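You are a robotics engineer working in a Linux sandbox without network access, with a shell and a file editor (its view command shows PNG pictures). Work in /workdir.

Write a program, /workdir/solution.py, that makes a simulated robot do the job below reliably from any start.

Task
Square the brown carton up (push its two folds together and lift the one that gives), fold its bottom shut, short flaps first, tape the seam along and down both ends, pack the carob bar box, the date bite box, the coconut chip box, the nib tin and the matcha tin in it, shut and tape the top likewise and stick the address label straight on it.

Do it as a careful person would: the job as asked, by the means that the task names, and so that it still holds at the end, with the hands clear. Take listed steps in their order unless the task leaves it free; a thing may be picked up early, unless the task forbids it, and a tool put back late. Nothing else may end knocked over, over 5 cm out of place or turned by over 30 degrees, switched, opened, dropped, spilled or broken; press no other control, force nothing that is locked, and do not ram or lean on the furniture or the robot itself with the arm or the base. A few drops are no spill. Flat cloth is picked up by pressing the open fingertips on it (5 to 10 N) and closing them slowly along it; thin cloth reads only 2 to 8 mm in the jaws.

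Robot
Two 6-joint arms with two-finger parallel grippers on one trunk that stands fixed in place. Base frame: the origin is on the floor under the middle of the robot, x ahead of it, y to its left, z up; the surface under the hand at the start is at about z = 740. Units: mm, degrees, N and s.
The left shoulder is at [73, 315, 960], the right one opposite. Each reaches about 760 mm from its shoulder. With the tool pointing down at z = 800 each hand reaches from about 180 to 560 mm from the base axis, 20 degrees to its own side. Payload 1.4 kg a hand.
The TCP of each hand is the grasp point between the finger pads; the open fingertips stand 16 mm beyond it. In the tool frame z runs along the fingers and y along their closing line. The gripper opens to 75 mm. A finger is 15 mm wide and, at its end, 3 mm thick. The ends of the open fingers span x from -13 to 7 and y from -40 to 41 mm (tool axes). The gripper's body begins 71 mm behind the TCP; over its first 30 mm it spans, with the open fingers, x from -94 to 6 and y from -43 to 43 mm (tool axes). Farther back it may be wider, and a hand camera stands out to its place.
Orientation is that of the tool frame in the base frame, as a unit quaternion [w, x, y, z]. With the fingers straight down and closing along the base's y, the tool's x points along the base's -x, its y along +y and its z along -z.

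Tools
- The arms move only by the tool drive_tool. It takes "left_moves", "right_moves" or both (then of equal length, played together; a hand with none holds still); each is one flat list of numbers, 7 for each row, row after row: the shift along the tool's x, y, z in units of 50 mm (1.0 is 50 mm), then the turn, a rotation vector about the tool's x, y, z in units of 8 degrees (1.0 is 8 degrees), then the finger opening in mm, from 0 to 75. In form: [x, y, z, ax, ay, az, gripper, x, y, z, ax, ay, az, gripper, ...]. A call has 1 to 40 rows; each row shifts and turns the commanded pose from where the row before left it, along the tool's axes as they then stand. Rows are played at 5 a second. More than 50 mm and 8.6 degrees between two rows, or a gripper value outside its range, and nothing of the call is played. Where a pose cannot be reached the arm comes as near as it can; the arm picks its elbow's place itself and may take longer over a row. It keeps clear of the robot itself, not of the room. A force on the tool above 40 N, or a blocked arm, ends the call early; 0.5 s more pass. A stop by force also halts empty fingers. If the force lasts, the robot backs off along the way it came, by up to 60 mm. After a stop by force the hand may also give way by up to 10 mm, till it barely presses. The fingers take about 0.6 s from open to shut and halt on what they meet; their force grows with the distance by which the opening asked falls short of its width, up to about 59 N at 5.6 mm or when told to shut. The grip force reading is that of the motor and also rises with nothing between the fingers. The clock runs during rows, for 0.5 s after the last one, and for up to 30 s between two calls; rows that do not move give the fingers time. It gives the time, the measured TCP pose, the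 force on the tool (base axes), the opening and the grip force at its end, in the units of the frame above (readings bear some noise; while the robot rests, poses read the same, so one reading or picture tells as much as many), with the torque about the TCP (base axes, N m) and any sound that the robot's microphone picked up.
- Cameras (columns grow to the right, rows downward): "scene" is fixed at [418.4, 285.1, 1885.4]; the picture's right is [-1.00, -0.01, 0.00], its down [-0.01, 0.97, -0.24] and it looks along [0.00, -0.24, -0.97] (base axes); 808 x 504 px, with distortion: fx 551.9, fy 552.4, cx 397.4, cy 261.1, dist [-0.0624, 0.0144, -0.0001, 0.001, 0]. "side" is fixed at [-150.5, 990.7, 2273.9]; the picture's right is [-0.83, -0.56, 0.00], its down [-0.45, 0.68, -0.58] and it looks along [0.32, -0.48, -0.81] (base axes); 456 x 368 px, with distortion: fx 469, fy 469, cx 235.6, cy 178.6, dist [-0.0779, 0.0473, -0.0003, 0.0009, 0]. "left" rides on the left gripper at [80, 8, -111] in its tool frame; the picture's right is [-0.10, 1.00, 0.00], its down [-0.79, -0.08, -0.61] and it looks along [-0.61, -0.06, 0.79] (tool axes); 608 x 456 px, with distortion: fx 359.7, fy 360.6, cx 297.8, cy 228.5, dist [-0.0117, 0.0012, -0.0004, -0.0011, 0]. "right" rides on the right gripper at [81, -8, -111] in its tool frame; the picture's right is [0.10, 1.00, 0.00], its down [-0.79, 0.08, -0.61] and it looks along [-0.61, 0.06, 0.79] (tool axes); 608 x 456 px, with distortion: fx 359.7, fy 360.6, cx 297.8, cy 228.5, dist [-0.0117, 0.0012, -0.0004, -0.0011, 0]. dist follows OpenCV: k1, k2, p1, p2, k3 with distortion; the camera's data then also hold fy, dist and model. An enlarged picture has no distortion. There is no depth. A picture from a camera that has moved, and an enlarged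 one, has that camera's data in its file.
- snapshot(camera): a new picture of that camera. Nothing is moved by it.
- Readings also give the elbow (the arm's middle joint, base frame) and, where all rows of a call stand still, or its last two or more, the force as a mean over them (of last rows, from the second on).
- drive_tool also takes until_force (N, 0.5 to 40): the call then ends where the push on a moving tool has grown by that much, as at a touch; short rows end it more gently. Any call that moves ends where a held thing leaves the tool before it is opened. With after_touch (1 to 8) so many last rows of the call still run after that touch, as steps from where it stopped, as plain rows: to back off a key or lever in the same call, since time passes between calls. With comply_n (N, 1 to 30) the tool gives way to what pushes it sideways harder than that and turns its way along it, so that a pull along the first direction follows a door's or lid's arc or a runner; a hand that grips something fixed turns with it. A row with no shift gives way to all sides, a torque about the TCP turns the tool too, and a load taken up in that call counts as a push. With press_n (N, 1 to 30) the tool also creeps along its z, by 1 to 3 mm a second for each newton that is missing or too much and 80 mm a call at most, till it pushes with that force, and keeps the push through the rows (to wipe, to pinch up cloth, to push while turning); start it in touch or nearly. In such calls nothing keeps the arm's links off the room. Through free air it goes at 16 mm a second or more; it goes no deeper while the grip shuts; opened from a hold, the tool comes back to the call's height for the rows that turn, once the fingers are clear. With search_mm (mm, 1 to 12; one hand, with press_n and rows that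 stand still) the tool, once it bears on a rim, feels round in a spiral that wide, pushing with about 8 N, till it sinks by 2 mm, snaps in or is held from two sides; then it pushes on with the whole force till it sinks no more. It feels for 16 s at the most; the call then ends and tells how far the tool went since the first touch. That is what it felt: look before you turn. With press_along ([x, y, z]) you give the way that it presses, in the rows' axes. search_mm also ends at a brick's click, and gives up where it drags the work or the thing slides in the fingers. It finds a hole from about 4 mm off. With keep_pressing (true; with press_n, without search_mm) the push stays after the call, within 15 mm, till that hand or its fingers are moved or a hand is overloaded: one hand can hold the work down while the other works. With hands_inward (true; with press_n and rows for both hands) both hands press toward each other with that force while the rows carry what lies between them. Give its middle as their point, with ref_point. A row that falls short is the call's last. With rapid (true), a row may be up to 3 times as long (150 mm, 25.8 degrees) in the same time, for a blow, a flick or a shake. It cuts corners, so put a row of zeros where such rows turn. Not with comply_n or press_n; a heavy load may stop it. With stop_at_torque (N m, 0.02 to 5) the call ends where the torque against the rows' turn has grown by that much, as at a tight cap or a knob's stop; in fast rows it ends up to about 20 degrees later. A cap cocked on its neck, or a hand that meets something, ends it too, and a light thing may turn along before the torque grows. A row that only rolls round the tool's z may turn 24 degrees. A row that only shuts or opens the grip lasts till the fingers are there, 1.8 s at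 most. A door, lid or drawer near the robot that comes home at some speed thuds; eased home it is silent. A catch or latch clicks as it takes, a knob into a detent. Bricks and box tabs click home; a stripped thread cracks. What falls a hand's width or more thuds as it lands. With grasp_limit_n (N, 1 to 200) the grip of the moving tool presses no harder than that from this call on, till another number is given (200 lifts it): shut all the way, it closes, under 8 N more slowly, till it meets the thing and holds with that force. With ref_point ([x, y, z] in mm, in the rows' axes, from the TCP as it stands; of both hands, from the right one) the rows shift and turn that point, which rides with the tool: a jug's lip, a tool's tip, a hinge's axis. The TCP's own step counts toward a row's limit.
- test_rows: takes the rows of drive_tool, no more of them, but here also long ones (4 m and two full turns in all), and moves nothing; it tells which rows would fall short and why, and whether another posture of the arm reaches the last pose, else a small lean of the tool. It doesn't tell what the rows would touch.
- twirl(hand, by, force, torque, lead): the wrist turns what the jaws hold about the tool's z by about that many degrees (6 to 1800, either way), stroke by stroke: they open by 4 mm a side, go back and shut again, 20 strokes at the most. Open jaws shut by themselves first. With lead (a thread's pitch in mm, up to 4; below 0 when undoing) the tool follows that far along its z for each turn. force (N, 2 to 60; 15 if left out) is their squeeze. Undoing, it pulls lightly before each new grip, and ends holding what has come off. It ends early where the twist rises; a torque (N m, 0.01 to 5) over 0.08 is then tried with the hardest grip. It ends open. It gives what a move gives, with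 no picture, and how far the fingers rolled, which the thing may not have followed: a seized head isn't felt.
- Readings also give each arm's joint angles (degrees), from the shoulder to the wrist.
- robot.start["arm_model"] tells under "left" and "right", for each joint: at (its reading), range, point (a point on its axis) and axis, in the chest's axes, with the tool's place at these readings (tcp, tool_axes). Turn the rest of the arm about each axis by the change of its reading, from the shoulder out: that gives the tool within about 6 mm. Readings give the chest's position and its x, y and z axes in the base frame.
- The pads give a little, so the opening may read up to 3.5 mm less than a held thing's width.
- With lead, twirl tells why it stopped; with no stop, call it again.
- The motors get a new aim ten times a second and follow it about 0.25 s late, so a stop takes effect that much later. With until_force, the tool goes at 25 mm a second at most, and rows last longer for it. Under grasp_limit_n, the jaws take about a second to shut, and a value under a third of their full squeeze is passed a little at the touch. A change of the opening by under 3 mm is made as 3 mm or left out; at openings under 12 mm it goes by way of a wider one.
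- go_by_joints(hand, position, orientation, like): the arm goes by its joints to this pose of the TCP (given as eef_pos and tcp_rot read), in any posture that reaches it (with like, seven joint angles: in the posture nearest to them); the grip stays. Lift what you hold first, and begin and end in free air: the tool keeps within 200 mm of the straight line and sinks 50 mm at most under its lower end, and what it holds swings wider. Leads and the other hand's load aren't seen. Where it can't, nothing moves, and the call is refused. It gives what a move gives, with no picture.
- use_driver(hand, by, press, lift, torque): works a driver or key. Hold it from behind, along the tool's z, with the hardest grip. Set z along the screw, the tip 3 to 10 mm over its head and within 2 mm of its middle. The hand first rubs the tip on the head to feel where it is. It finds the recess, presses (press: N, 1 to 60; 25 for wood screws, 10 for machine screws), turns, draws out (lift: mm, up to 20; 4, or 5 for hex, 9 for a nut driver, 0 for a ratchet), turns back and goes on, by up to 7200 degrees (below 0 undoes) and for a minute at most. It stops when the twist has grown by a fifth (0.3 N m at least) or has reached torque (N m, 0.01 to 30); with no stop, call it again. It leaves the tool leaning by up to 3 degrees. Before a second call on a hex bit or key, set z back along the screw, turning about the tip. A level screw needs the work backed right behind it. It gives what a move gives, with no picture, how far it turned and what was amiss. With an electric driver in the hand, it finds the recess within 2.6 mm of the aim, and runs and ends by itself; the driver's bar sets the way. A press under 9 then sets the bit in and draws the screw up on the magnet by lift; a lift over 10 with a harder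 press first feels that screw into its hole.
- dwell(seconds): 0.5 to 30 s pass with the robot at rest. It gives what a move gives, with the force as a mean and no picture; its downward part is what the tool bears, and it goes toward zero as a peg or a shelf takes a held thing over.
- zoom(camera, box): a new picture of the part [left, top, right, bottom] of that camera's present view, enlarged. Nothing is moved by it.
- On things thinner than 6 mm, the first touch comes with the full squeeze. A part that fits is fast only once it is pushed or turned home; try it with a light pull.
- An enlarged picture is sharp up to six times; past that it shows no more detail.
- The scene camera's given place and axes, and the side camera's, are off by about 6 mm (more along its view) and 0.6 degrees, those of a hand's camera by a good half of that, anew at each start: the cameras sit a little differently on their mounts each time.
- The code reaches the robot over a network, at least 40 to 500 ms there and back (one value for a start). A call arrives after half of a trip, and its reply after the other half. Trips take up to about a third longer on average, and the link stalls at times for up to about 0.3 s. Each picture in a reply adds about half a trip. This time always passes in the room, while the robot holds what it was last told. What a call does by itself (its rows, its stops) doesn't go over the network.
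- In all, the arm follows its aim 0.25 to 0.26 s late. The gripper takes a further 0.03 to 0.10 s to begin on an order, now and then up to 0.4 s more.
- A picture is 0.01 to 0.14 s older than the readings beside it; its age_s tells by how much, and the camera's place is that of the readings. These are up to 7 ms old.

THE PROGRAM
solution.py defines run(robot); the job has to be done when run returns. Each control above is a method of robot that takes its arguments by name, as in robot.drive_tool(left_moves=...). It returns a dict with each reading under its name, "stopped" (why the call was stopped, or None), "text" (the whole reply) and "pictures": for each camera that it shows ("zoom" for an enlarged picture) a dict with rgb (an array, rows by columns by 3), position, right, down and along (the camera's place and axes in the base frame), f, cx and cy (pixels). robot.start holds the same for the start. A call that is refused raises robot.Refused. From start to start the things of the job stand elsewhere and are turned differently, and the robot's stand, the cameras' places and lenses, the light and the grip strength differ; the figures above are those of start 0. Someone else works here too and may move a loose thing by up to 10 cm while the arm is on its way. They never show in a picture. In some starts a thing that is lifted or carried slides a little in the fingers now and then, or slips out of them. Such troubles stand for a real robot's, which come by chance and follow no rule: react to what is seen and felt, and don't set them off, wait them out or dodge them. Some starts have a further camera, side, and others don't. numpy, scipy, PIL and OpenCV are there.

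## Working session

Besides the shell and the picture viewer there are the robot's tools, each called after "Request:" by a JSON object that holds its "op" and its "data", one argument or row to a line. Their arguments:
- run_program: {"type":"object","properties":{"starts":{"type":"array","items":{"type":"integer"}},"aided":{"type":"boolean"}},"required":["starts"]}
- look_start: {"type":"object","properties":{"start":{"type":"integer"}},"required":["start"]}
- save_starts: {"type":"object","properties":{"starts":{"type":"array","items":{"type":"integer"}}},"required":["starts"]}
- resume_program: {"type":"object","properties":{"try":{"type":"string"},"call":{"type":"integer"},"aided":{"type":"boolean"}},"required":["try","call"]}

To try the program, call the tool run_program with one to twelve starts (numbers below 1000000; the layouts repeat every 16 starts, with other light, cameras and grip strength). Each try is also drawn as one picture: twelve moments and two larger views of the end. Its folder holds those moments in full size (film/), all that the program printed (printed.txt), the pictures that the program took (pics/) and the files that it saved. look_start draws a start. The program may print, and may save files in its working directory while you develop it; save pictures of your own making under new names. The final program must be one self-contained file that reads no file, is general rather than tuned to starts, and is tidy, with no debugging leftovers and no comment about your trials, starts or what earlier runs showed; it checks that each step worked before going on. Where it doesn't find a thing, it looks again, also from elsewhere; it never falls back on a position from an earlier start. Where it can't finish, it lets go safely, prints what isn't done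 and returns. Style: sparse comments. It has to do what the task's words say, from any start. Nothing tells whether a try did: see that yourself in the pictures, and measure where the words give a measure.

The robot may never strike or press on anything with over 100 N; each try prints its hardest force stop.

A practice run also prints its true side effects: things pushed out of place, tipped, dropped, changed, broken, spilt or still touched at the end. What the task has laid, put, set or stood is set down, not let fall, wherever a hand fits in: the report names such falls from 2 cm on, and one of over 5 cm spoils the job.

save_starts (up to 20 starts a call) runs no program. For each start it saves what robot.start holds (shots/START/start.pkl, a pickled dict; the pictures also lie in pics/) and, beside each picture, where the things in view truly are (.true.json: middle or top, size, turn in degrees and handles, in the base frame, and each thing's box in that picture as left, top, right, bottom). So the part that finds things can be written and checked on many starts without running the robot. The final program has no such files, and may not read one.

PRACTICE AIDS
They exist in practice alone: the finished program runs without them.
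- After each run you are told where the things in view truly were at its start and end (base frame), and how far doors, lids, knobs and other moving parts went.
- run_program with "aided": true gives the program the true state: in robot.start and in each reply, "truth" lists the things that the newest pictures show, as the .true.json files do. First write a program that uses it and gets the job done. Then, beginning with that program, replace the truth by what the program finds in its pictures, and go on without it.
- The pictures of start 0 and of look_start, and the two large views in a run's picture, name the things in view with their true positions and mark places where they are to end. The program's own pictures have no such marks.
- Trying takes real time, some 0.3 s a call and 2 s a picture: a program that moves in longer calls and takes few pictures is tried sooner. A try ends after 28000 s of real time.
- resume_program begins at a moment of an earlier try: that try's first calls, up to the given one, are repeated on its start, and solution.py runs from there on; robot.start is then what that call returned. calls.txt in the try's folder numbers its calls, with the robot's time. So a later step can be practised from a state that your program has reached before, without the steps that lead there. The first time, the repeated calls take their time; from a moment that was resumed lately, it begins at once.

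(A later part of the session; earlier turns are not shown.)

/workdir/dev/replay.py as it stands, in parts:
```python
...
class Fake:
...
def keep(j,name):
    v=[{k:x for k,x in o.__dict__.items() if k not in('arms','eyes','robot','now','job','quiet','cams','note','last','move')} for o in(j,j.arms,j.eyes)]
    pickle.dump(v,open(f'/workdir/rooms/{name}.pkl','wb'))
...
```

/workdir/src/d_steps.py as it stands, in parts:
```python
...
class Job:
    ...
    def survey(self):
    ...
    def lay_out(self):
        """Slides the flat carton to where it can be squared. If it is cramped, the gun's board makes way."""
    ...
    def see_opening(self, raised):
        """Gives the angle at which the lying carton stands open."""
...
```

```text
truly, at the start (base frame, mm): brown carton middle [383.0, 9.0, 742.0], turned 7.0 degrees; carob bar box middle [325.0, 270.0, 764.0], turned -94.0 degrees; brown carton inside top [388.0, -35.0, 818.0], turned 7.0 degrees; date bite box middle [405.0, 264.0, 766.0], turned -94.0 degrees; coconut chip box middle [479.0, 259.0, 766.0], turned -94.0 degrees; nib tin middle [555.0, 298.0, 767.0], turned -94.0 degrees; matcha tin middle [548.0, 208.0, 767.0], turned -94.0 degrees; address label middle [726.0, -378.0, 815.0], turned -107.0 degrees; brown carton left bottom flap middle [358.0, -80.0, 748.0], turned to 0.0 degrees (shut 90.0, open 0.0); brown carton left wall middle [348.0, 5.0, 748.0], turned to 2.0 degrees (shut 90.0, open 0.0); brown carton front bottom flap middle [394.0, -79.0, 742.0], turned to 0.0 degrees (shut 90.0, open 0.0); brown carton left top flap middle [338.0, 89.0, 748.0], turned to 0.0 degrees (shut 90.0, open 0.0); snack board middle [435.0, 262.0, 744.0], turned -94.0 degrees; brown carton front top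 flap middle [373.0, 97.0, 742.0], turned to 0.0 degrees (shut 90.0, open 0.0); brown carton back top flap middle [521.0, 115.0, 751.0], turned to 0.0 degrees (shut 90.0, open 0.0); brown carton back bottom flap middle [543.0, -61.0, 751.0], turned to 0.0 degrees (shut 90.0, open 0.0)
truly, at the end (base frame, mm): brown carton middle [403.0, -99.0, 792.0], turned 152.0 degrees; carob bar box middle [478.0, -13.0, 762.0], turned -27.0 degrees; brown carton inside top [440.0, -31.0, 748.0], turned 152.0 degrees; date bite box middle [447.0, -73.0, 764.0], turned -29.0 degrees; coconut chip box middle [442.0, -75.0, 800.0], turned -30.0 degrees; nib tin middle [506.0, -23.0, 799.0], turned -129.0 degrees; matcha tin middle [448.0, 4.0, 796.0], turned -111.0 degrees; address label middle [429.0, -57.0, 845.0], turned -118.0 degrees; red tape gun middle [454.0, -330.0, 777.0], turned 7.0 degrees; tape gun board middle [457.0, -330.0, 744.0], turned -88.0 degrees; snack board middle [435.0, 262.0, 744.0], turned -94.0 degrees; brown carton front top flap middle [422.0, -65.0, 843.0], turned to 90.2 degrees (shut 90.0, open 0.0); brown carton right top flap middle [375.0, 4.0, 839.0], turned to 89.9 degrees (shut 90.0, open 0.0); brown carton right wall middle [341.0, 22.0, 792.0], turned to 89.5 degrees (shut 90.0, open 0.0); brown carton left top flap middle [504.0, -66.0, 839.0], turned to 89.9 degrees (shut 90.0, open 0.0); brown carton front bottom flap middle [422.0, -65.0, 742.0], turned to 90.0 degrees (shut 90.0, open 0.0)
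truly, parts that move: brown carton left bottom flap turns from 90 (shut) to 0 (open) degrees: 0 at the start, 0 to 106.1 on the way, 89.7 at the end; brown carton left wall turns from 90 (shut) to 0 (open) degrees: 2 at the start, 2 to 135 on the way, 89.5 at the end; brown carton front bottom flap turns from 90 (shut) to 0 (open) degrees: 0 at the start, -11.4 to 90.3 on the way, 90 at the end; brown carton left top flap turns from 90 (shut) to 0 (open) degrees: 0 at the start, -4.4 to 100.4 on the way, 89.9 at the end; brown carton front top flap turns from 90 (shut) to 0 (open) degrees: 0 at the start, -11.5 to 90.3 on the way, 90.2 at the end; brown carton back top flap turns from 90 (shut) to 0 (open) degrees: 0 at the start, -2.9 to 90.3 on the way, 90.2 at the end; brown carton back bottom flap turns from 90 (shut) to 0 (open) degrees: 0 at the start, -32.6 to 90.3 on the way, 90 at the end; brown carton back wall turns from 90 (shut) to 0 (open) degrees: 178 at the start, 45 to 178 on the way, 90.5 at the end
The carton is packed, taped and labelled.

start 160: the program ran to its end; ended at 1520 s after 710 calls; force stops 0; side effects: none; picture: runs/181_start160/film.png
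truly, at the start (base frame, mm): brown carton middle [489.0, 40.0, 742.0], turned -115.0 degrees; carob bar box middle [330.0, 310.0, 764.0], turned -88.0 degrees; brown carton inside top [448.0, 59.0, 818.0], turned -115.0 degrees; date bite box middle [410.0, 313.0, 766.0], turned -88.0 degrees; coconut chip box middle [485.0, 315.0, 766.0], turned -88.0 degrees; nib tin middle [555.0, 363.0, 767.0], turned -88.0 degrees; matcha tin middle [558.0, 273.0, 767.0], turned -88.0 degrees; address label middle [726.0, -340.0, 815.0], turned -100.0 degrees; brown carton back bottom flap middle [345.0, -59.0, 751.0], turned to 0.0 degrees (shut 90.0, open 0.0); brown carton right bottom flap middle [334.0, -92.0, 744.0], turned to -0.0 degrees (shut 90.0, open 0.0); brown carton back wall middle [426.0, -96.0, 751.0], turned to 178.0 degrees (shut 90.0, open 0.0); brown carton front bottom flap middle [408.0, 77.0, 742.0], turned to 0.0 degrees (shut 90.0, open 0.0); brown carton left bottom flap middle [427.0, 107.0, 748.0], turned to 0.0 degrees (shut 90.0, open 0.0); brown carton left wall middle [504.0, 72.0, 748.0], turned to 2.0 degrees (shut 90.0, open 0.0); brown carton back top flap middle [506.0, -134.0, 751.0], turned to 0.0 degrees (shut 90.0, open 0.0); brown carton front top flap middle [569.0, 2.0, 742.0], turned to 0.0 degrees (shut 90.0, open 0.0)
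truly, at the end (base frame, mm): brown carton middle [422.0, -111.0, 792.0], turned 153.0 degrees; carob bar box middle [495.0, -27.0, 763.0], turned -27.0 degrees; brown carton inside top [458.0, -43.0, 748.0], turned 153.0 degrees; date bite box middle [464.0, -85.0, 764.0], turned -25.0 degrees; coconut chip box middle [458.0, -90.0, 800.0], turned -27.0 degrees; nib tin middle [515.0, -38.0, 799.0], turned -127.0 degrees; matcha tin middle [463.0, -5.0, 796.0], turned -112.0 degrees; address label middle [447.0, -71.0, 845.0], turned -117.0 degrees; red tape gun middle [448.0, -355.0, 777.0], turned -5.0 degrees; tape gun board middle [450.0, -347.0, 744.0], turned -104.0 degrees; snack board middle [440.0, 314.0, 744.0], turned -88.0 degrees; brown carton front top flap middle [440.0, -77.0, 843.0], turned to 90.2 degrees (shut 90.0, open 0.0)
truly, parts that move: brown carton back bottom flap turns from 90 (shut) to 0 (open) degrees: 0 at the start, -33 to 90.3 on the way, 90 at the end; brown carton right bottom flap turns from 90 (shut) to 0 (open) degrees: -0 at the start, -0 to 96.1 on the way, 89.7 at the end; brown carton back wall turns from 90 (shut) to 0 (open) degrees: 178 at the start, 45 to 178 on the way, 90.1 at the end; brown carton front bottom flap turns from 90 (shut) to 0 (open) degrees: 0 at the start, -10.7 to 90.3 on the way, 90 at the end; brown carton left bottom flap turns from 90 (shut) to 0 (open) degrees: 0 at the start, 0 to 100.3 on the way, 89.7 at the end; brown carton left wall turns from 90 (shut) to 0 (open) degrees: 2 at the start, 2 to 135 on the way, 89.9 at the end; brown carton back top flap turns from 90 (shut) to 0 (open) degrees: 0 at the start, -0.8 to 90.3 on the way, 90.2 at the end; brown carton front top flap turns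 from 90 (shut) to 0 (open) degrees: 0 at the start, -1.5 to 90.3 on the way, 90.2 at the end
The carton is packed, taped and labelled.

start 161: the program ran to its end; ended at 1523 s after 681 calls; force stops 0; side effects: none; picture: runs/181_start161/film.png
truly, at the start (base frame, mm): brown carton middle [408.0, 44.0, 742.0], turned -111.0 degrees; carob bar box middle [272.0, 303.0, 764.0], turned -91.0 degrees; brown carton inside top [366.0, 60.0, 818.0], turned -111.0 degrees; date bite box middle [352.0, 302.0, 766.0], turned -91.0 degrees; coconut chip box middle [427.0, 301.0, 766.0], turned -91.0 degrees; nib tin middle [499.0, 344.0, 767.0], turned -91.0 degrees; matcha tin middle [498.0, 254.0, 767.0], turned -91.0 degrees; address label middle [671.0, -341.0, 815.0], turned -76.0 degrees; brown carton back bottom flap middle [271.0, -64.0, 751.0], turned to 0.0 degrees (shut 90.0, open 0.0); brown carton back wall middle [354.0, -96.0, 751.0], turned to 178.0 degrees (shut 90.0, open 0.0); brown carton front bottom flap middle [325.0, 76.0, 742.0], turned to 0.0 degrees (shut 90.0, open 0.0); brown carton left bottom flap middle [342.0, 107.0, 748.0], turned to 0.0 degrees (shut 90.0, open 0.0); brown carton left wall middle [421.0, 77.0, 748.0], turned to 2.0 degrees (shut 90.0, open 0.0); brown carton back top flap middle [437.0, -128.0, 751.0], turned to 0.0 degrees (shut 90.0, open 0.0); brown carton front top flap middle [491.0, 12.0, 742.0], turned to 0.0 degrees (shut 90.0, open 0.0); brown carton left top flap middle [500.0, 46.0, 748.0], turned to 0.0 degrees (shut 90.0, open 0.0)
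truly, at the end (base frame, mm): brown carton middle [409.0, -92.0, 792.0], turned 149.0 degrees; carob bar box middle [486.0, -10.0, 763.0], turned -30.0 degrees; brown carton inside top [449.0, -27.0, 748.0], turned 149.0 degrees; date bite box middle [448.0, -73.0, 764.0], turned -32.0 degrees; coconut chip box middle [446.0, -72.0, 800.0], turned -32.0 degrees; nib tin middle [510.0, -24.0, 799.0], turned -125.0 degrees; matcha tin middle [458.0, 5.0, 796.0], turned -113.0 degrees; address label middle [437.0, -51.0, 845.0], turned -120.0 degrees; red tape gun middle [387.0, -337.0, 777.0], turned 13.0 degrees; tape gun board middle [392.0, -331.0, 744.0], turned -85.0 degrees; brown carton front top flap middle [429.0, -60.0, 843.0], turned to 90.2 degrees (shut 90.0, open 0.0); snack board middle [382.0, 301.0, 744.0], turned -91.0 degrees
truly, parts that move: brown carton back bottom flap turns from 90 (shut) to 0 (open) degrees: 0 at the start, -31.3 to 90.3 on the way, 90 at the end; brown carton back wall turns from 90 (shut) to 0 (open) degrees: 178 at the start, 45 to 178 on the way, 92.4 at the end; brown carton front bottom flap turns from 90 (shut) to 0 (open) degrees: 0 at the start, -12.8 to 90.3 on the way, 90 at the end; brown carton left bottom flap turns from 90 (shut) to 0 (open) degrees: 0 at the start, 0 to 96.8 on the way, 89.7 at the end; brown carton left wall turns from 90 (shut) to 0 (open) degrees: 2 at the start, 2 to 135 on the way, 87.6 at the end; brown carton back top flap turns from 90 (shut) to 0 (open) degrees: 0 at the start, -2.4 to 90.3 on the way, 90.2 at the end; brown carton front top flap turns from 90 (shut) to 0 (open) degrees: 0 at the start, 0 to 90.3 on the way, 90.2 at the end; brown carton left top flap turns from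 90 (shut) to 0 (open) degrees: 0 at the start, -3.8 to 103.9 on the way, 89.9 at the end
The carton is packed, taped and labelled.

start 162: the program ran to its end; ended at 1523 s after 660 calls; force stops 1, the hardest at 40 N; side effects: none; picture: runs/181_start162/film.png
truly, at the start (base frame, mm): brown carton middle [495.0, 58.0, 742.0], turned -95.0 degrees; carob bar box middle [374.0, 361.0, 764.0], turned -92.0 degrees; brown carton inside top [450.0, 61.0, 818.0], turned -95.0 degrees; date bite box middle [454.0, 359.0, 766.0], turned -92.0 degrees; coconut chip box middle [529.0, 357.0, 766.0], turned -92.0 degrees; nib tin middle [602.0, 400.0, 767.0], turned -92.0 degrees; matcha tin middle [600.0, 310.0, 767.0], turned -92.0 degrees; address label middle [763.0, -272.0, 815.0], turned -81.0 degrees; brown carton back bottom flap middle [394.0, -85.0, 751.0], turned to 0.0 degrees (shut 90.0, open 0.0); brown carton front bottom flap middle [406.0, 65.0, 742.0], turned to 0.0 degrees (shut 90.0, open 0.0); brown carton right bottom flap middle [395.0, -120.0, 744.0], turned to -0.0 degrees (shut 90.0, open 0.0); brown carton left bottom flap middle [413.0, 99.0, 748.0], turned to 0.0 degrees (shut 90.0, open 0.0); brown carton back wall middle [483.0, -92.0, 751.0], turned to 178.0 degrees (shut 90.0, open 0.0); brown carton left wall middle [498.0, 93.0, 748.0], turned to 2.0 degrees (shut 90.0, open 0.0); brown carton back top flap middle [571.0, -99.0, 751.0], turned to 0.0 degrees (shut 90.0, open 0.0); brown carton front top flap middle [583.0, 50.0, 742.0], turned to 0.0 degrees (shut 90.0, open 0.0)
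truly, at the end (base frame, mm): brown carton middle [406.0, -103.0, 792.0], turned 151.0 degrees; carob bar box middle [479.0, -19.0, 763.0], turned 152.0 degrees; brown carton inside top [444.0, -36.0, 748.0], turned 151.0 degrees; date bite box middle [443.0, -83.0, 764.0], turned -31.0 degrees; coconut chip box middle [437.0, -84.0, 800.0], turned -31.0 degrees; nib tin middle [501.0, -31.0, 799.0], turned -132.0 degrees; matcha tin middle [443.0, 8.0, 795.0], turned -116.0 degrees; address label middle [427.0, -64.0, 845.0], turned -119.0 degrees; snack board middle [484.0, 358.0, 744.0], turned -92.0 degrees
truly, parts that move: brown carton back bottom flap turns from 90 (shut) to 0 (open) degrees: 0 at the start, -32.4 to 90.3 on the way, 90 at the end; brown carton front bottom flap turns from 90 (shut) to 0 (open) degrees: 0 at the start, -2.5 to 90.3 on the way, 90 at the end; brown carton right bottom flap turns from 90 (shut) to 0 (open) degrees: -0 at the start, -0 to 103.4 on the way, 89.7 at the end; brown carton left bottom flap turns from 90 (shut) to 0 (open) degrees: 0 at the start, 0 to 107.8 on the way, 89.7 at the end; brown carton back wall turns from 90 (shut) to 0 (open) degrees: 178 at the start, 45 to 178 on the way, 92.5 at the end; brown carton left wall turns from 90 (shut) to 0 (open) degrees: 2 at the start, 2 to 135 on the way, 87.5 at the end; brown carton back top flap turns from 90 (shut) to 0 (open) degrees: 0 at the start, -1.5 to 90.3 on the way, 90.2 at the end; brown carton front top flap turns from 90 (shut) to 0 (open) degrees: 0 at the start, -0.1 to 90.3 on the way, 90.2 at the end
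The carton is packed, taped and labelled.

start 163: the program ran to its end; ended at 1409 s after 670 calls; force stops 1, the hardest at 40 N; side effects: none; picture: runs/181_start163/film.png
truly, at the start (base frame, mm): brown carton middle [519.0, 74.0, 742.0], turned -88.0 degrees; carob bar box middle [370.0, 363.0, 764.0], turned -97.0 degrees; brown carton inside top [474.0, 72.0, 818.0], turned -88.0 degrees; date bite box middle [449.0, 353.0, 766.0], turned -97.0 degrees; coconut chip box middle [523.0, 344.0, 766.0], turned -97.0 degrees; nib tin middle [601.0, 379.0, 767.0], turned -97.0 degrees; matcha tin middle [589.0, 290.0, 767.0], turned -97.0 degrees; address label middle [762.0, -243.0, 815.0], turned -104.0 degrees; brown carton back bottom flap middle [435.0, -79.0, 751.0], turned to 0.0 degrees (shut 90.0, open 0.0); brown carton front bottom flap middle [430.0, 71.0, 742.0], turned to 0.0 degrees (shut 90.0, open 0.0); brown carton left bottom flap middle [433.0, 106.0, 748.0], turned to 0.0 degrees (shut 90.0, open 0.0); brown carton right bottom flap middle [441.0, -114.0, 744.0], turned to -0.0 degrees (shut 90.0, open 0.0); brown carton back wall middle [524.0, -76.0, 751.0], turned to 178.0 degrees (shut 90.0, open 0.0); brown carton left wall middle [518.0, 109.0, 748.0], turned to 2.0 degrees (shut 90.0, open 0.0); snack board middle [479.0, 349.0, 744.0], turned -97.0 degrees; brown carton back top flap middle [613.0, -73.0, 751.0], turned to 0.0 degrees (shut 90.0, open 0.0)
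truly, at the end (base frame, mm): brown carton middle [419.0, -87.0, 792.0], turned 150.0 degrees; carob bar box middle [496.0, -5.0, 763.0], turned 151.0 degrees; brown carton inside top [457.0, -20.0, 748.0], turned 150.0 degrees; date bite box middle [463.0, -67.0, 765.0], turned 151.0 degrees; coconut chip box middle [458.0, -64.0, 800.0], turned -31.0 degrees; nib tin middle [524.0, -18.0, 799.0], turned -135.0 degrees; matcha tin middle [465.0, 14.0, 796.0], turned -124.0 degrees; address label middle [445.0, -45.0, 845.0], turned -120.0 degrees; snack board middle [479.0, 349.0, 744.0], turned -97.0 degrees; tape gun board middle [515.0, -312.0, 744.0], turned -87.0 degrees; red tape gun middle [522.0, -313.0, 777.0], turned 12.0 degrees; brown carton front top flap middle [438.0, -54.0, 843.0], turned to 90.2 degrees (shut 90.0, open 0.0)
truly, parts that move: brown carton back bottom flap turns from 90 (shut) to 0 (open) degrees: 0 at the start, -33.3 to 90.3 on the way, 90 at the end; brown carton front bottom flap turns from 90 (shut) to 0 (open) degrees: 0 at the start, -11.9 to 90.3 on the way, 90 at the end; brown carton left bottom flap turns from 90 (shut) to 0 (open) degrees: 0 at the start, 0 to 102.3 on the way, 89.7 at the end; brown carton right bottom flap turns from 90 (shut) to 0 (open) degrees: -0 at the start, -0 to 103.2 on the way, 89.7 at the end; brown carton back wall turns from 90 (shut) to 0 (open) degrees: 178 at the start, 45 to 178 on the way, 90.2 at the end; brown carton left wall turns from 90 (shut) to 0 (open) degrees: 2 at the start, 2 to 135 on the way, 89.8 at the end; brown carton back top flap turns from 90 (shut) to 0 (open) degrees: 0 at the start, -1.3 to 90.3 on the way, 90.2 at the end; brown carton left top flap turns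 from 90 (shut) to 0 (open) degrees: 0 at the start, -2.8 to 96.6 on the way, 89.9 at the end
The carton is packed, taped and labelled.

start 164: the program ran to its end; ended at 1489 s after 689 calls; force stops 0; side effects: none; picture: runs/181_start164/film.png
truly, at the start (base frame, mm): brown carton middle [421.0, -58.0, 742.0], turned -78.0 degrees; carob bar box middle [328.0, 232.0, 764.0], turned -95.0 degrees; brown carton inside top [377.0, -67.0, 818.0], turned -78.0 degrees; date bite box middle [408.0, 225.0, 766.0], turned -95.0 degrees; coconut chip box middle [482.0, 218.0, 766.0], turned -95.0 degrees; nib tin middle [558.0, 256.0, 767.0], turned -95.0 degrees; matcha tin middle [550.0, 167.0, 767.0], turned -95.0 degrees; address label middle [706.0, -408.0, 815.0], turned -86.0 degrees; brown carton front bottom flap middle [334.0, -76.0, 742.0], turned to 0.0 degrees (shut 90.0, open 0.0); brown carton left bottom flap middle [330.0, -40.0, 748.0], turned to 0.0 degrees (shut 90.0, open 0.0); brown carton back bottom flap middle [364.0, -222.0, 751.0], turned to 0.0 degrees (shut 90.0, open 0.0); brown carton left wall middle [414.0, -23.0, 748.0], turned to 2.0 degrees (shut 90.0, open 0.0); brown carton back wall middle [451.0, -205.0, 751.0], turned to 178.0 degrees (shut 90.0, open 0.0); brown carton left top flap middle [497.0, -6.0, 748.0], turned to 0.0 degrees (shut 90.0, open 0.0); brown carton front top flap middle [508.0, -40.0, 742.0], turned to 0.0 degrees (shut 90.0, open 0.0); brown carton back top flap middle [538.0, -187.0, 751.0], turned to 0.0 degrees (shut 90.0, open 0.0)
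truly, at the end (base frame, mm): brown carton middle [409.0, -80.0, 792.0], turned 150.0 degrees; carob bar box middle [488.0, 2.0, 763.0], turned -30.0 degrees; brown carton inside top [448.0, -14.0, 748.0], turned 150.0 degrees; date bite box middle [452.0, -60.0, 764.0], turned -29.0 degrees; coconut chip box middle [452.0, -60.0, 800.0], turned -30.0 degrees; nib tin middle [523.0, -16.0, 800.0], turned -124.0 degrees; matcha tin middle [462.0, 21.0, 796.0], turned -111.0 degrees; address label middle [437.0, -41.0, 845.0], turned -121.0 degrees; red tape gun middle [472.0, -505.0, 777.0], turned -3.0 degrees; tape gun board middle [468.0, -499.0, 744.0], turned -101.0 degrees; snack board middle [438.0, 222.0, 744.0], turned -95.0 degrees; brown carton front top flap middle [429.0, -47.0, 843.0], turned to 90.2 degrees (shut 90.0, open 0.0)
truly, parts that move: brown carton front bottom flap turns from 90 (shut) to 0 (open) degrees: 0 at the start, -14.1 to 90.3 on the way, 90 at the end; brown carton left bottom flap turns from 90 (shut) to 0 (open) degrees: 0 at the start, 0 to 94.9 on the way, 89.7 at the end; brown carton back bottom flap turns from 90 (shut) to 0 (open) degrees: 0 at the start, -32.8 to 90.3 on the way, 90 at the end; brown carton left wall turns from 90 (shut) to 0 (open) degrees: 2 at the start, 2 to 135 on the way, 90 at the end; brown carton back wall turns from 90 (shut) to 0 (open) degrees: 178 at the start, 45 to 178 on the way, 90 at the end; brown carton left top flap turns from 90 (shut) to 0 (open) degrees: 0 at the start, -4.9 to 99.8 on the way, 89.9 at the end; brown carton front top flap turns from 90 (shut) to 0 (open) degrees: 0 at the start, -13.4 to 90.3 on the way, 90.2 at the end; brown carton back top flap turns from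 90 (shut) to 0 (open) degrees: 0 at the start, -1.8 to 90.3 on the way, 90.2 at the end
The carton is packed, taped and labelled.

start 165: the program ran to its end; ended at 772 s after 365 calls; force stops 1, the hardest at 40 N; side effects: none; picture: runs/181_start165/film.png
truly, at the start (base frame, mm): brown carton middle [338.0, 24.0, 742.0], turned -76.0 degrees; carob bar box middle [219.0, 287.0, 764.0], turned -87.0 degrees; brown carton inside top [295.0, 13.0, 818.0], turned -76.0 degrees; date bite box middle [298.0, 291.0, 766.0], turned -87.0 degrees; coconut chip box middle [373.0, 296.0, 766.0], turned -87.0 degrees; nib tin middle [443.0, 345.0, 767.0], turned -87.0 degrees; matcha tin middle [448.0, 255.0, 767.0], turned -87.0 degrees; address label middle [627.0, -322.0, 815.0], turned -104.0 degrees; snack board middle [328.0, 293.0, 744.0], turned -87.0 degrees; brown carton front bottom flap middle [252.0, 2.0, 742.0], turned to 0.0 degrees (shut 90.0, open 0.0); brown carton left bottom flap middle [247.0, 37.0, 748.0], turned to 0.0 degrees (shut 90.0, open 0.0); brown carton back bottom flap middle [290.0, -143.0, 751.0], turned to 0.0 degrees (shut 90.0, open 0.0); brown carton left wall middle [330.0, 58.0, 748.0], turned to 2.0 degrees (shut 90.0, open 0.0); brown carton back wall middle [376.0, -121.0, 751.0], turned to 178.0 degrees (shut 90.0, open 0.0); brown carton front top flap middle [424.0, 46.0, 742.0], turned to 0.0 degrees (shut 90.0, open 0.0); brown carton left top flap middle [412.0, 79.0, 748.0], turned to 0.0 degrees (shut 90.0, open 0.0)
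truly, at the end (base frame, mm): brown carton middle [347.0, 77.0, 742.0], turned -84.0 degrees; carob bar box middle [219.0, 287.0, 764.0], turned -87.0 degrees; brown carton inside top [303.0, 72.0, 818.0], turned -84.0 degrees; date bite box middle [298.0, 291.0, 766.0], turned -87.0 degrees; coconut chip box middle [373.0, 296.0, 766.0], turned -87.0 degrees; nib tin middle [443.0, 345.0, 767.0], turned -87.0 degrees; matcha tin middle [448.0, 255.0, 767.0], turned -87.0 degrees; address label middle [627.0, -322.0, 815.0], turned -104.0 degrees; snack board middle [328.0, 293.0, 744.0], turned -87.0 degrees; brown carton left wall middle [340.0, 143.0, 805.0], turned to 53.1 degrees (shut 90.0, open 0.0); brown carton left bottom flap middle [256.0, 134.0, 805.0], turned to 0.0 degrees (shut 90.0, open 0.0); brown carton left top flap middle [424.0, 153.0, 805.0], turned to 0.0 degrees (shut 90.0, open 0.0); red tape gun middle [365.0, -357.0, 777.0], turned 6.0 degrees; tape gun board middle [366.0, -351.0, 744.0], turned -94.0 degrees; brown carton front bottom flap middle [259.0, 67.0, 742.0], turned to 0.2 degrees (shut 90.0, open 0.0); brown carton back wall middle [358.0, -12.0, 866.0], turned to 126.9 degrees (shut 90.0, open 0.0)
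truly, parts that move: brown carton front bottom flap turns from 90 (shut) to 0 (open) degrees: 0 at the start, 0 to 0.2 on the way, 0.2 at the end; brown carton left bottom flap turns from 90 (shut) to 0 (open) degrees: 0 at the start, 0 to 0 on the way, 0 at the end; brown carton back bottom flap turns from 90 (shut) to 0 (open) degrees: 0 at the start, 0 to 0 on the way, 0 at the end; brown carton left wall turns from 90 (shut) to 0 (open) degrees: 2 at the start, 2 to 112.2 on the way, 53.1 at the end; brown carton back wall turns from 90 (shut) to 0 (open) degrees: 178 at the start, 67.8 to 178 on the way, 126.9 at the end; brown carton front top flap turns from 90 (shut) to 0 (open) degrees: 0 at the start, 0 to 0.5 on the way, 0.4 at the end; brown carton left top flap turns from 90 (shut) to 0 (open) degrees: 0 at the start, 0 to 0 on the way, 0 at the end; brown carton back top flap turns from 90 (shut) to 0 (open) degrees: 0 at the start, 0 to 0 on the way, 0 at the end
Stopped, because the flat carton would not slide into place. Not done: square the carton, stand it bottom up, fold the bottom, tape the bottom, turn it over, pack it, fold the top, tape the top, put the tape gun back, stick the label on straight, tidy up.

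start 166: the program ran to its end; ended at 1871 s after 807 calls; force stops 0; side effects: none; picture: runs/181_start166/film.png
truly, at the start (base frame, mm): brown carton middle [360.0, 95.0, 742.0], turned -108.0 degrees; carob bar box middle [279.0, 341.0, 764.0], turned -89.0 degrees; brown carton inside top [318.0, 109.0, 818.0], turned -108.0 degrees; date bite box middle [359.0, 342.0, 766.0], turned -89.0 degrees; coconut chip box middle [434.0, 343.0, 766.0], turned -89.0 degrees; nib tin middle [505.0, 389.0, 767.0], turned -89.0 degrees; matcha tin middle [506.0, 299.0, 767.0], turned -89.0 degrees; address label middle [659.0, -270.0, 815.0], turned -70.0 degrees; brown carton back bottom flap middle [229.0, -19.0, 751.0], turned to 0.0 degrees (shut 90.0, open 0.0); brown carton back wall middle [313.0, -47.0, 751.0], turned to 178.0 degrees (shut 90.0, open 0.0); brown carton front bottom flap middle [276.0, 123.0, 742.0], turned to 0.0 degrees (shut 90.0, open 0.0); brown carton back top flap middle [397.0, -75.0, 751.0], turned to 0.0 degrees (shut 90.0, open 0.0); brown carton left bottom flap middle [291.0, 155.0, 748.0], turned to 0.0 degrees (shut 90.0, open 0.0); brown carton left wall middle [371.0, 128.0, 748.0], turned to 2.0 degrees (shut 90.0, open 0.0); snack board middle [389.0, 343.0, 744.0], turned -89.0 degrees; brown carton front top flap middle [445.0, 67.0, 742.0], turned to 0.0 degrees (shut 90.0, open 0.0)
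truly, at the end (base frame, mm): brown carton middle [385.0, -80.0, 792.0], turned 150.0 degrees; carob bar box middle [464.0, 3.0, 763.0], turned -30.0 degrees; brown carton inside top [424.0, -14.0, 748.0], turned 150.0 degrees; date bite box middle [429.0, -56.0, 764.0], turned -30.0 degrees; coconut chip box middle [420.0, -61.0, 800.0], turned -33.0 degrees; nib tin middle [485.0, -11.0, 799.0], turned -118.0 degrees; matcha tin middle [428.0, 27.0, 795.0], turned -113.0 degrees; address label middle [414.0, -38.0, 845.0], turned -119.0 degrees; red tape gun middle [383.0, -356.0, 777.0], turned 8.0 degrees; snack board middle [389.0, 342.0, 744.0], turned -89.0 degrees; tape gun board middle [385.0, -344.0, 744.0], turned -91.0 degrees; brown carton front top flap middle [404.0, -47.0, 843.0], turned to 90.2 degrees (shut 90.0, open 0.0)
truly, parts that move: brown carton back bottom flap turns from 90 (shut) to 0 (open) degrees: 0 at the start, -31.4 to 90.3 on the way, 90 at the end; brown carton back wall turns from 90 (shut) to 0 (open) degrees: 178 at the start, 45 to 178 on the way, 90.2 at the end; brown carton front bottom flap turns from 90 (shut) to 0 (open) degrees: 0 at the start, -14 to 90.3 on the way, 90 at the end; brown carton back top flap turns from 90 (shut) to 0 (open) degrees: 0 at the start, -1.3 to 90.3 on the way, 90.2 at the end; brown carton left bottom flap turns from 90 (shut) to 0 (open) degrees: 0 at the start, 0 to 100.5 on the way, 89.7 at the end; brown carton left wall turns from 90 (shut) to 0 (open) degrees: 2 at the start, 2 to 135 on the way, 89.8 at the end; brown carton front top flap turns from 90 (shut) to 0 (open) degrees: 0 at the start, -9.4 to 90.3 on the way, 90.2 at the end; brown carton left top flap turns from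 90 (shut) to 0 (open) degrees: 0 at the start, -3.1 to 101.7 on the way, 89.9 at the end
The carton is packed, taped and labelled.

start 167: the program ran to its end; ended at 1469 s after 652 calls; force stops 0; side effects: none; picture: runs/181_start167/film.png
truly, at the start (base frame, mm): brown carton middle [467.0, -21.0, 742.0], turned -70.0 degrees; carob bar box middle [320.0, 240.0, 764.0], turned -83.0 degrees; brown carton inside top [425.0, -36.0, 818.0], turned -70.0 degrees; date bite box middle [399.0, 249.0, 766.0], turned -83.0 degrees; coconut chip box middle [474.0, 258.0, 766.0], turned -83.0 degrees; nib tin middle [540.0, 312.0, 767.0], turned -83.0 degrees; matcha tin middle [550.0, 222.0, 767.0], turned -83.0 degrees; address label middle [753.0, -364.0, 815.0], turned -94.0 degrees; brown carton front bottom flap middle [384.0, -52.0, 742.0], turned to 0.0 degrees (shut 90.0, open 0.0); brown carton left bottom flap middle [375.0, -17.0, 748.0], turned to 0.0 degrees (shut 90.0, open 0.0); brown carton back bottom flap middle [435.0, -192.0, 751.0], turned to 0.0 degrees (shut 90.0, open 0.0); brown carton left wall middle [455.0, 12.0, 748.0], turned to 2.0 degrees (shut 90.0, open 0.0); brown carton back wall middle [519.0, -162.0, 751.0], turned to 178.0 degrees (shut 90.0, open 0.0); brown carton left top flap middle [535.0, 41.0, 748.0], turned to 0.0 degrees (shut 90.0, open 0.0); brown carton front top flap middle [550.0, 10.0, 742.0], turned to 0.0 degrees (shut 90.0, open 0.0); brown carton back top flap middle [602.0, -131.0, 751.0], turned to 0.0 degrees (shut 90.0, open 0.0)
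truly, at the end (base frame, mm): brown carton middle [403.0, -96.0, 792.0], turned 150.0 degrees; carob bar box middle [484.0, -17.0, 763.0], turned -30.0 degrees; brown carton inside top [441.0, -30.0, 748.0], turned 150.0 degrees; date bite box middle [446.0, -76.0, 765.0], turned -30.0 degrees; coconut chip box middle [443.0, -78.0, 800.0], turned -28.0 degrees; nib tin middle [513.0, -28.0, 800.0], turned -115.0 degrees; matcha tin middle [445.0, 1.0, 796.0], turned -103.0 degrees; address label middle [424.0, -59.0, 845.0], turned -118.0 degrees; snack board middle [429.0, 253.0, 744.0], turned -83.0 degrees; brown carton right top flap middle [375.0, 10.0, 839.0], turned to 89.9 degrees (shut 90.0, open 0.0); brown carton right wall middle [342.0, 28.0, 792.0], turned to 87.5 degrees (shut 90.0, open 0.0); red tape gun middle [457.0, -428.0, 777.0], turned -7.0 degrees; tape gun board middle [465.0, -424.0, 744.0], turned -106.0 degrees; brown carton back top flap middle [455.0, 7.0, 843.0], turned to 90.2 degrees (shut 90.0, open 0.0); brown carton back wall middle [474.0, 40.0, 792.0], turned to 92.5 degrees (shut 90.0, open 0.0); brown carton right bottom flap middle [375.0, 10.0, 745.0], turned to 89.7 degrees (shut 90.0, open 0.0)
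truly, parts that move: brown carton front bottom flap turns from 90 (shut) to 0 (open) degrees: 0 at the start, -5.5 to 90.3 on the way, 90 at the end; brown carton left bottom flap turns from 90 (shut) to 0 (open) degrees: 0 at the start, 0 to 105 on the way, 89.7 at the end; brown carton back bottom flap turns from 90 (shut) to 0 (open) degrees: 0 at the start, -31.8 to 90.3 on the way, 90 at the end; brown carton left wall turns from 90 (shut) to 0 (open) degrees: 2 at the start, 2 to 135 on the way, 87.5 at the end; brown carton back wall turns from 90 (shut) to 0 (open) degrees: 178 at the start, 45 to 178 on the way, 92.5 at the end; brown carton left top flap turns from 90 (shut) to 0 (open) degrees: 0 at the start, -8.7 to 97.6 on the way, 89.9 at the end; brown carton front top flap turns from 90 (shut) to 0 (open) degrees: 0 at the start, -0.1 to 90.3 on the way, 90.2 at the end; brown carton back top flap turns from 90 (shut) to 0 (open) degrees: 0 at the start, -2.2 to 90.3 on the way, 90.2 at the end
The carton is packed, taped and labelled.
```

```bash
cd /workdir; sed -n 66,150p runs/181_start165/calls.txt | awk '{printf "%s:%s:%s ", $1,$2,substr($4,1,4)}'; echo; ls runs/181_start165/pics | grep png | sed -n '36,70p' | tr '\n' ' '; cd dev; python - <<'E' 2>&1 | tail -8
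from replay import *
run='181_start165';os.makedirs('/tmp/'+run,exist_ok=True);os.chdir('/tmp/'+run)
r=Fake(run);j=Dev(r);j.quiet=('saw','##','build');j.survey();j.lay_out();print(r.F[0],j.box,j.tray);keep(j,run)
j.quiet=('##',);j.see_opening(False)
E
```

```text
66:118.4:zoom 67:127.7:zoom 68:131.4:zoom 69:134.8:zoom 70:140.9:driv 71:142.3:driv 72:143.9:driv 73:145.3:driv 74:147.9:driv 75:149.2:driv 76:150.6:driv 77:151.9:driv 78:154.1:driv 79:157.6:driv 80:158.5:go_b 81:159.5:go_b 82:159.7:zoom 83:165.9:driv 84:168.0:driv 85:170.6:driv 86:172.4:driv 87:174.2:driv 88:175.9:driv 89:178.1:driv 90:180.8:driv 91:183.8:driv 92:186.3:driv 93:188.9:driv 94:191.9:driv 95:192.9:go_b 96:193.8:go_b 97:195.4:driv 98:200.0:driv 99:201.6:driv 100:204.3:driv 101:207.9:driv 102:208.8:go_b 103:209.8:go_b 104:210.1:zoom 105:213.9:zoom 106:217.3:zoom 107:226.0:driv 108:226.2:snap 109:229.7:driv 110:230.7:go_b 111:238.9:driv 112:239.9:go_b 113:240.9:go_b 114:241.9:driv 115:242.8:go_b 116:243.8:go_b 117:244.8:driv 118:245.8:go_b 119:246.7:go_b 120:247.8:driv 121:248.7:go_b 122:249.7:go_b 123:251.2:driv 124:253.4:driv 125:254.9:driv 126:257.5:driv 127:261.5:driv 128:262.5:go_b 129:263.4:go_b 130:263.7:zoom 131:266.9:zoom 132:270.8:zoom 133:279.9:driv 134:280.8:go_b 135:281.8:go_b 136:282.8:driv 137:283.8:go_b 138:284.7:go_b 139:285.7:driv 140:286.7:go_b 141:287.6:go_b 142:289.2:driv 143:291.6:driv 144:293.1:driv 145:295.9:driv 146:300.1:driv 147:301.0:go_b 148:302.0:go_b 149:302.3:zoom 150:305.3:zoom 
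070_right.png 073_right.png 075_right.png 080_zoom.png 082_scene.png 083_zoom.png 084_zoom.png 086_zoom.png 087_zoom.png 104_zoom.png 130_zoom.png 131_zoom.png 133_zoom.png 136_right.png 160_zoom.png 161_zoom.png 163_zoom.png 182_zoom.png 183_zoom.png 184_zoom.png 203_zoom.png 204_zoom.png 205_zoom.png 224_zoom.png 225_zoom.png 226_zoom.png 228_left.png 249_zoom.png 250_zoom.png 251_zoom.png 269_zoom.png 270_zoom.png 272_zoom.png 274_left.png 294_zoom.png #69 places 382,-597,3 388,-8,13 436,-20,60 290,349,1020 163,-423,1020
#69 slide 366,23,7
#76 slide lag -1,0,9 0,0,6
/workdir/runs/181_start165/pics/130_zoom.png 360,21,8 329,277,3
#83 MISSED flat carton scene 295,-99,95 0.41
#84 MISSED flat carton scene 355,57,-173 0.50
#85 saw flat carton side 268,120,-83 0.58
#89 MISSED flat carton hand 244,-176,-173 0.44
```

View /workdir/runs/181_start165/film.png

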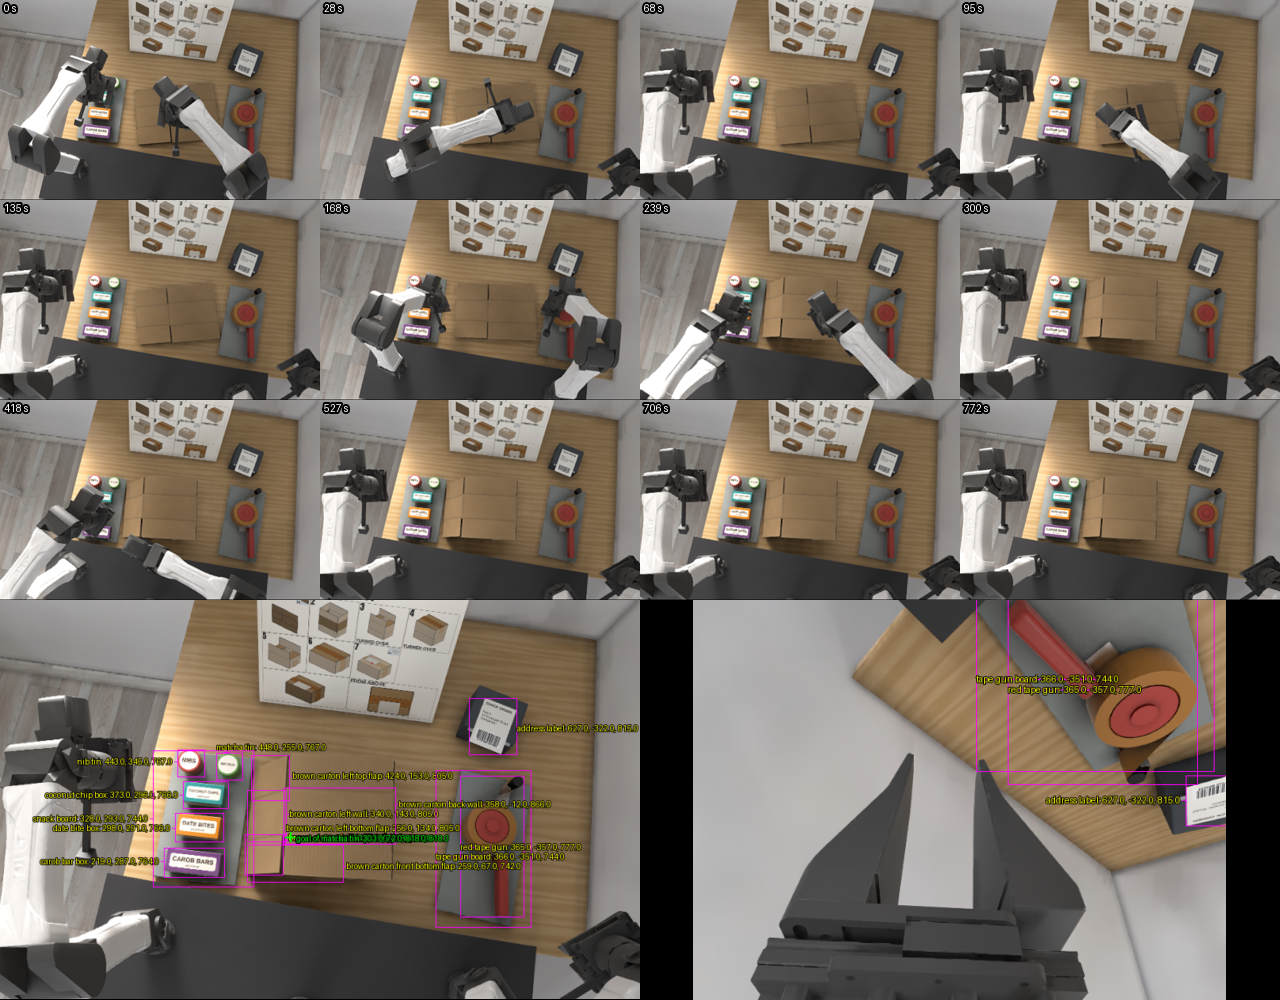

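```bash
cd /workdir; cmp solution.py final_181.py && echo same; grep -n "def see_opening" -A45 src/d_steps.py; grep -n "def square" -A70 src/d_steps.py
```

```text
same
387:    def see_opening(self, raised):
388-        """Gives the angle at which the lying carton stands open."""
389-        with suppress(Trouble):
390-            if not raised:
391-                self.box = self.eyes.flat(self.box, 60)
392-                return 0
393-        with suppress(Trouble):
394-            tube, angle = self.eyes.tube(self.box)
395-            if angle > 22:
396-                self.box = tube
397-                return angle
398-        self.box = self.eyes.flat(self.box, 60)
399-        return 0
400-
401-    def square(self):
402-        angle = 0
403-        for way in SQUEEZES:
404-            if angle:
405-                self.attempt(self.raise_further, angle)
406-                angle = self.see_opening(True)
407-            else:
408-                self.lay_out()
409-                angle = self.see_opening(self.attempt(self.raise_fold, *way))
410-            if angle > 72:
411-                return self.board_back()
412-        raise Trouble("the carton would not open")
413-
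414-    def shut_on(self, hand, what, least, most, limit=200):
415-        self.arms.grasp(hand, limit, hold=3 if limit == 200 else 5)
416-        self.note(what, self.arms.width(hand))
417-        if not least < self.arms.width(hand) < most:
418-            raise Trouble(f"the {hand} hand missed the {what}")
419-
420-    def swing_up(self, goal):
421-        """Lifts the lying carton by its upper bottom flap and stands it bottom up."""
422-        arms, tube = self.arms, self.box
423-
424-        def hand(pitch):
425-            return ry(-pitch) @ DOWN @ rz(-90)
426-
427-        def holding(x, z):
428-            return goal.tip(*V(x, 0, z) - 35 * hand(20)[:, 2], hand(20))
429-
430-        A = hand(45)
431-        inward, across = A[:, 2], unit(V(1, 0, 1))
432-        edge = V(-125.5, 0, 155) + 40 * inward + 20 * across
401:    def square(self):
402-        angle = 0
403-        for way in SQUEEZES:
404-            if angle:
405-                self.attempt(self.raise_further, angle)
406-                angle = self.see_opening(True)
407-            else:
408-                self.lay_out()
409-                angle = self.see_opening(self.attempt(self.raise_fold, *way))
410-            if angle > 72:
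411-                return self.board_back()
412-        raise Trouble("the carton would not open")
413-
414-    def shut_on(self, hand, what, least, most, limit=200):
415-        self.arms.grasp(hand, limit, hold=3 if limit == 200 else 5)
416-        self.note(what, self.arms.width(hand))
417-        if not least < self.arms.width(hand) < most:
418-            raise Trouble(f"the {hand} hand missed the {what}")
419-
420-    def swing_up(self, goal):
421-        """Lifts the lying carton by its upper bottom flap and stands it bottom up."""
422-        arms, tube = self.arms, self.box
423-
424-        def hand(pitch):
425-            return ry(-pitch) @ DOWN @ rz(-90)
426-
427-        def holding(x, z):
428-            return goal.tip(*V(x, 0, z) - 35 * hand(20)[:, 2], hand(20))
429-
430-        A = hand(45)
431-        inward, across = A[:, 2], unit(V(1, 0, 1))
432-        edge = V(-125.5, 0, 155) + 40 * inward + 20 * across
433-        arms.go("right", tube.tip(*edge - 90 * inward + 40 * UP, A, 75), by_joints=True, hold=0)
434-        arms.go("right", tube.tip(*edge - 60 * inward, A), tube.tip(*edge, A), speed=15)
435-        arms.go("right", tube.tip(*edge + 72 * across, A), speed=12, hold=0)
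436-        self.shut_on("right", "flap", 1.2, 8)
437-        arms.go("right", holding(-65, 245), speed=14, spin=4)
438-        arms.go("right", *[holding(228 * np.sin(rad(a)) - 75, 228 * np.cos(rad(a))) for a in (10, 20, 30, 41)], speed=12)
439-        arms.fingers("right", 75)
440-        arms.shift("right", 10 * UP - 75 * arms.aim["right"][1][:, 2])
441-        arms.park()
442-
443-    def stand(self):
444-        goal = self.fold_at.moved(x=5, y=-5, yaw=-2)
445-        for _ in range(4):
446-            done = self.attempt(self.swing_up, goal)
447-            if not done:
448-                with suppress(Trouble):
449-                    self.box = self.eyes.tube(self.box)[0]
450-                    continue
451-            with suppress(Trouble):
452-                return self.see_box(goal)
453-            self.box = self.eyes.tube(self.box)[0]
454-        raise Trouble("the carton would not stand up")
455-
456-    def pinch(self, place, y, pitch, lean, r, opening=None):
457-        """The left hand's fingers astride the far long flap, r from its crease."""
458-        return place.tip(*V(76.7, y, self.top - 2) + ry(-lean) @ V(0, 0, r), along_seam(pitch, -lean), opening)
459-
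460-    def take_flap(self, y, pitch, lean, r):
461-        arms = self.arms
462-        arms.go("left", self.pinch(self.box, y + 25, pitch, lean, 112, 62), by_joints=True, hold=0)
463-        arms.go("left", self.pinch(self.box, y, pitch, lean, r, 62 if lean < 30 else 36), speed=12)
464-        arms.settle("left")
465-        self.shut_on("left", "flap", 1.2, 8)
466-
467-    def tow(self, goal, *hold):
468-        self.arms.go("left", *[self.pinch(self.box.towards(goal, k), *hold) for k in (0.25, 0.5, 0.75, 1)], speed=8, spin=3)
469-        self.arms.settle("left")
470-        self.box = goal
471-
```

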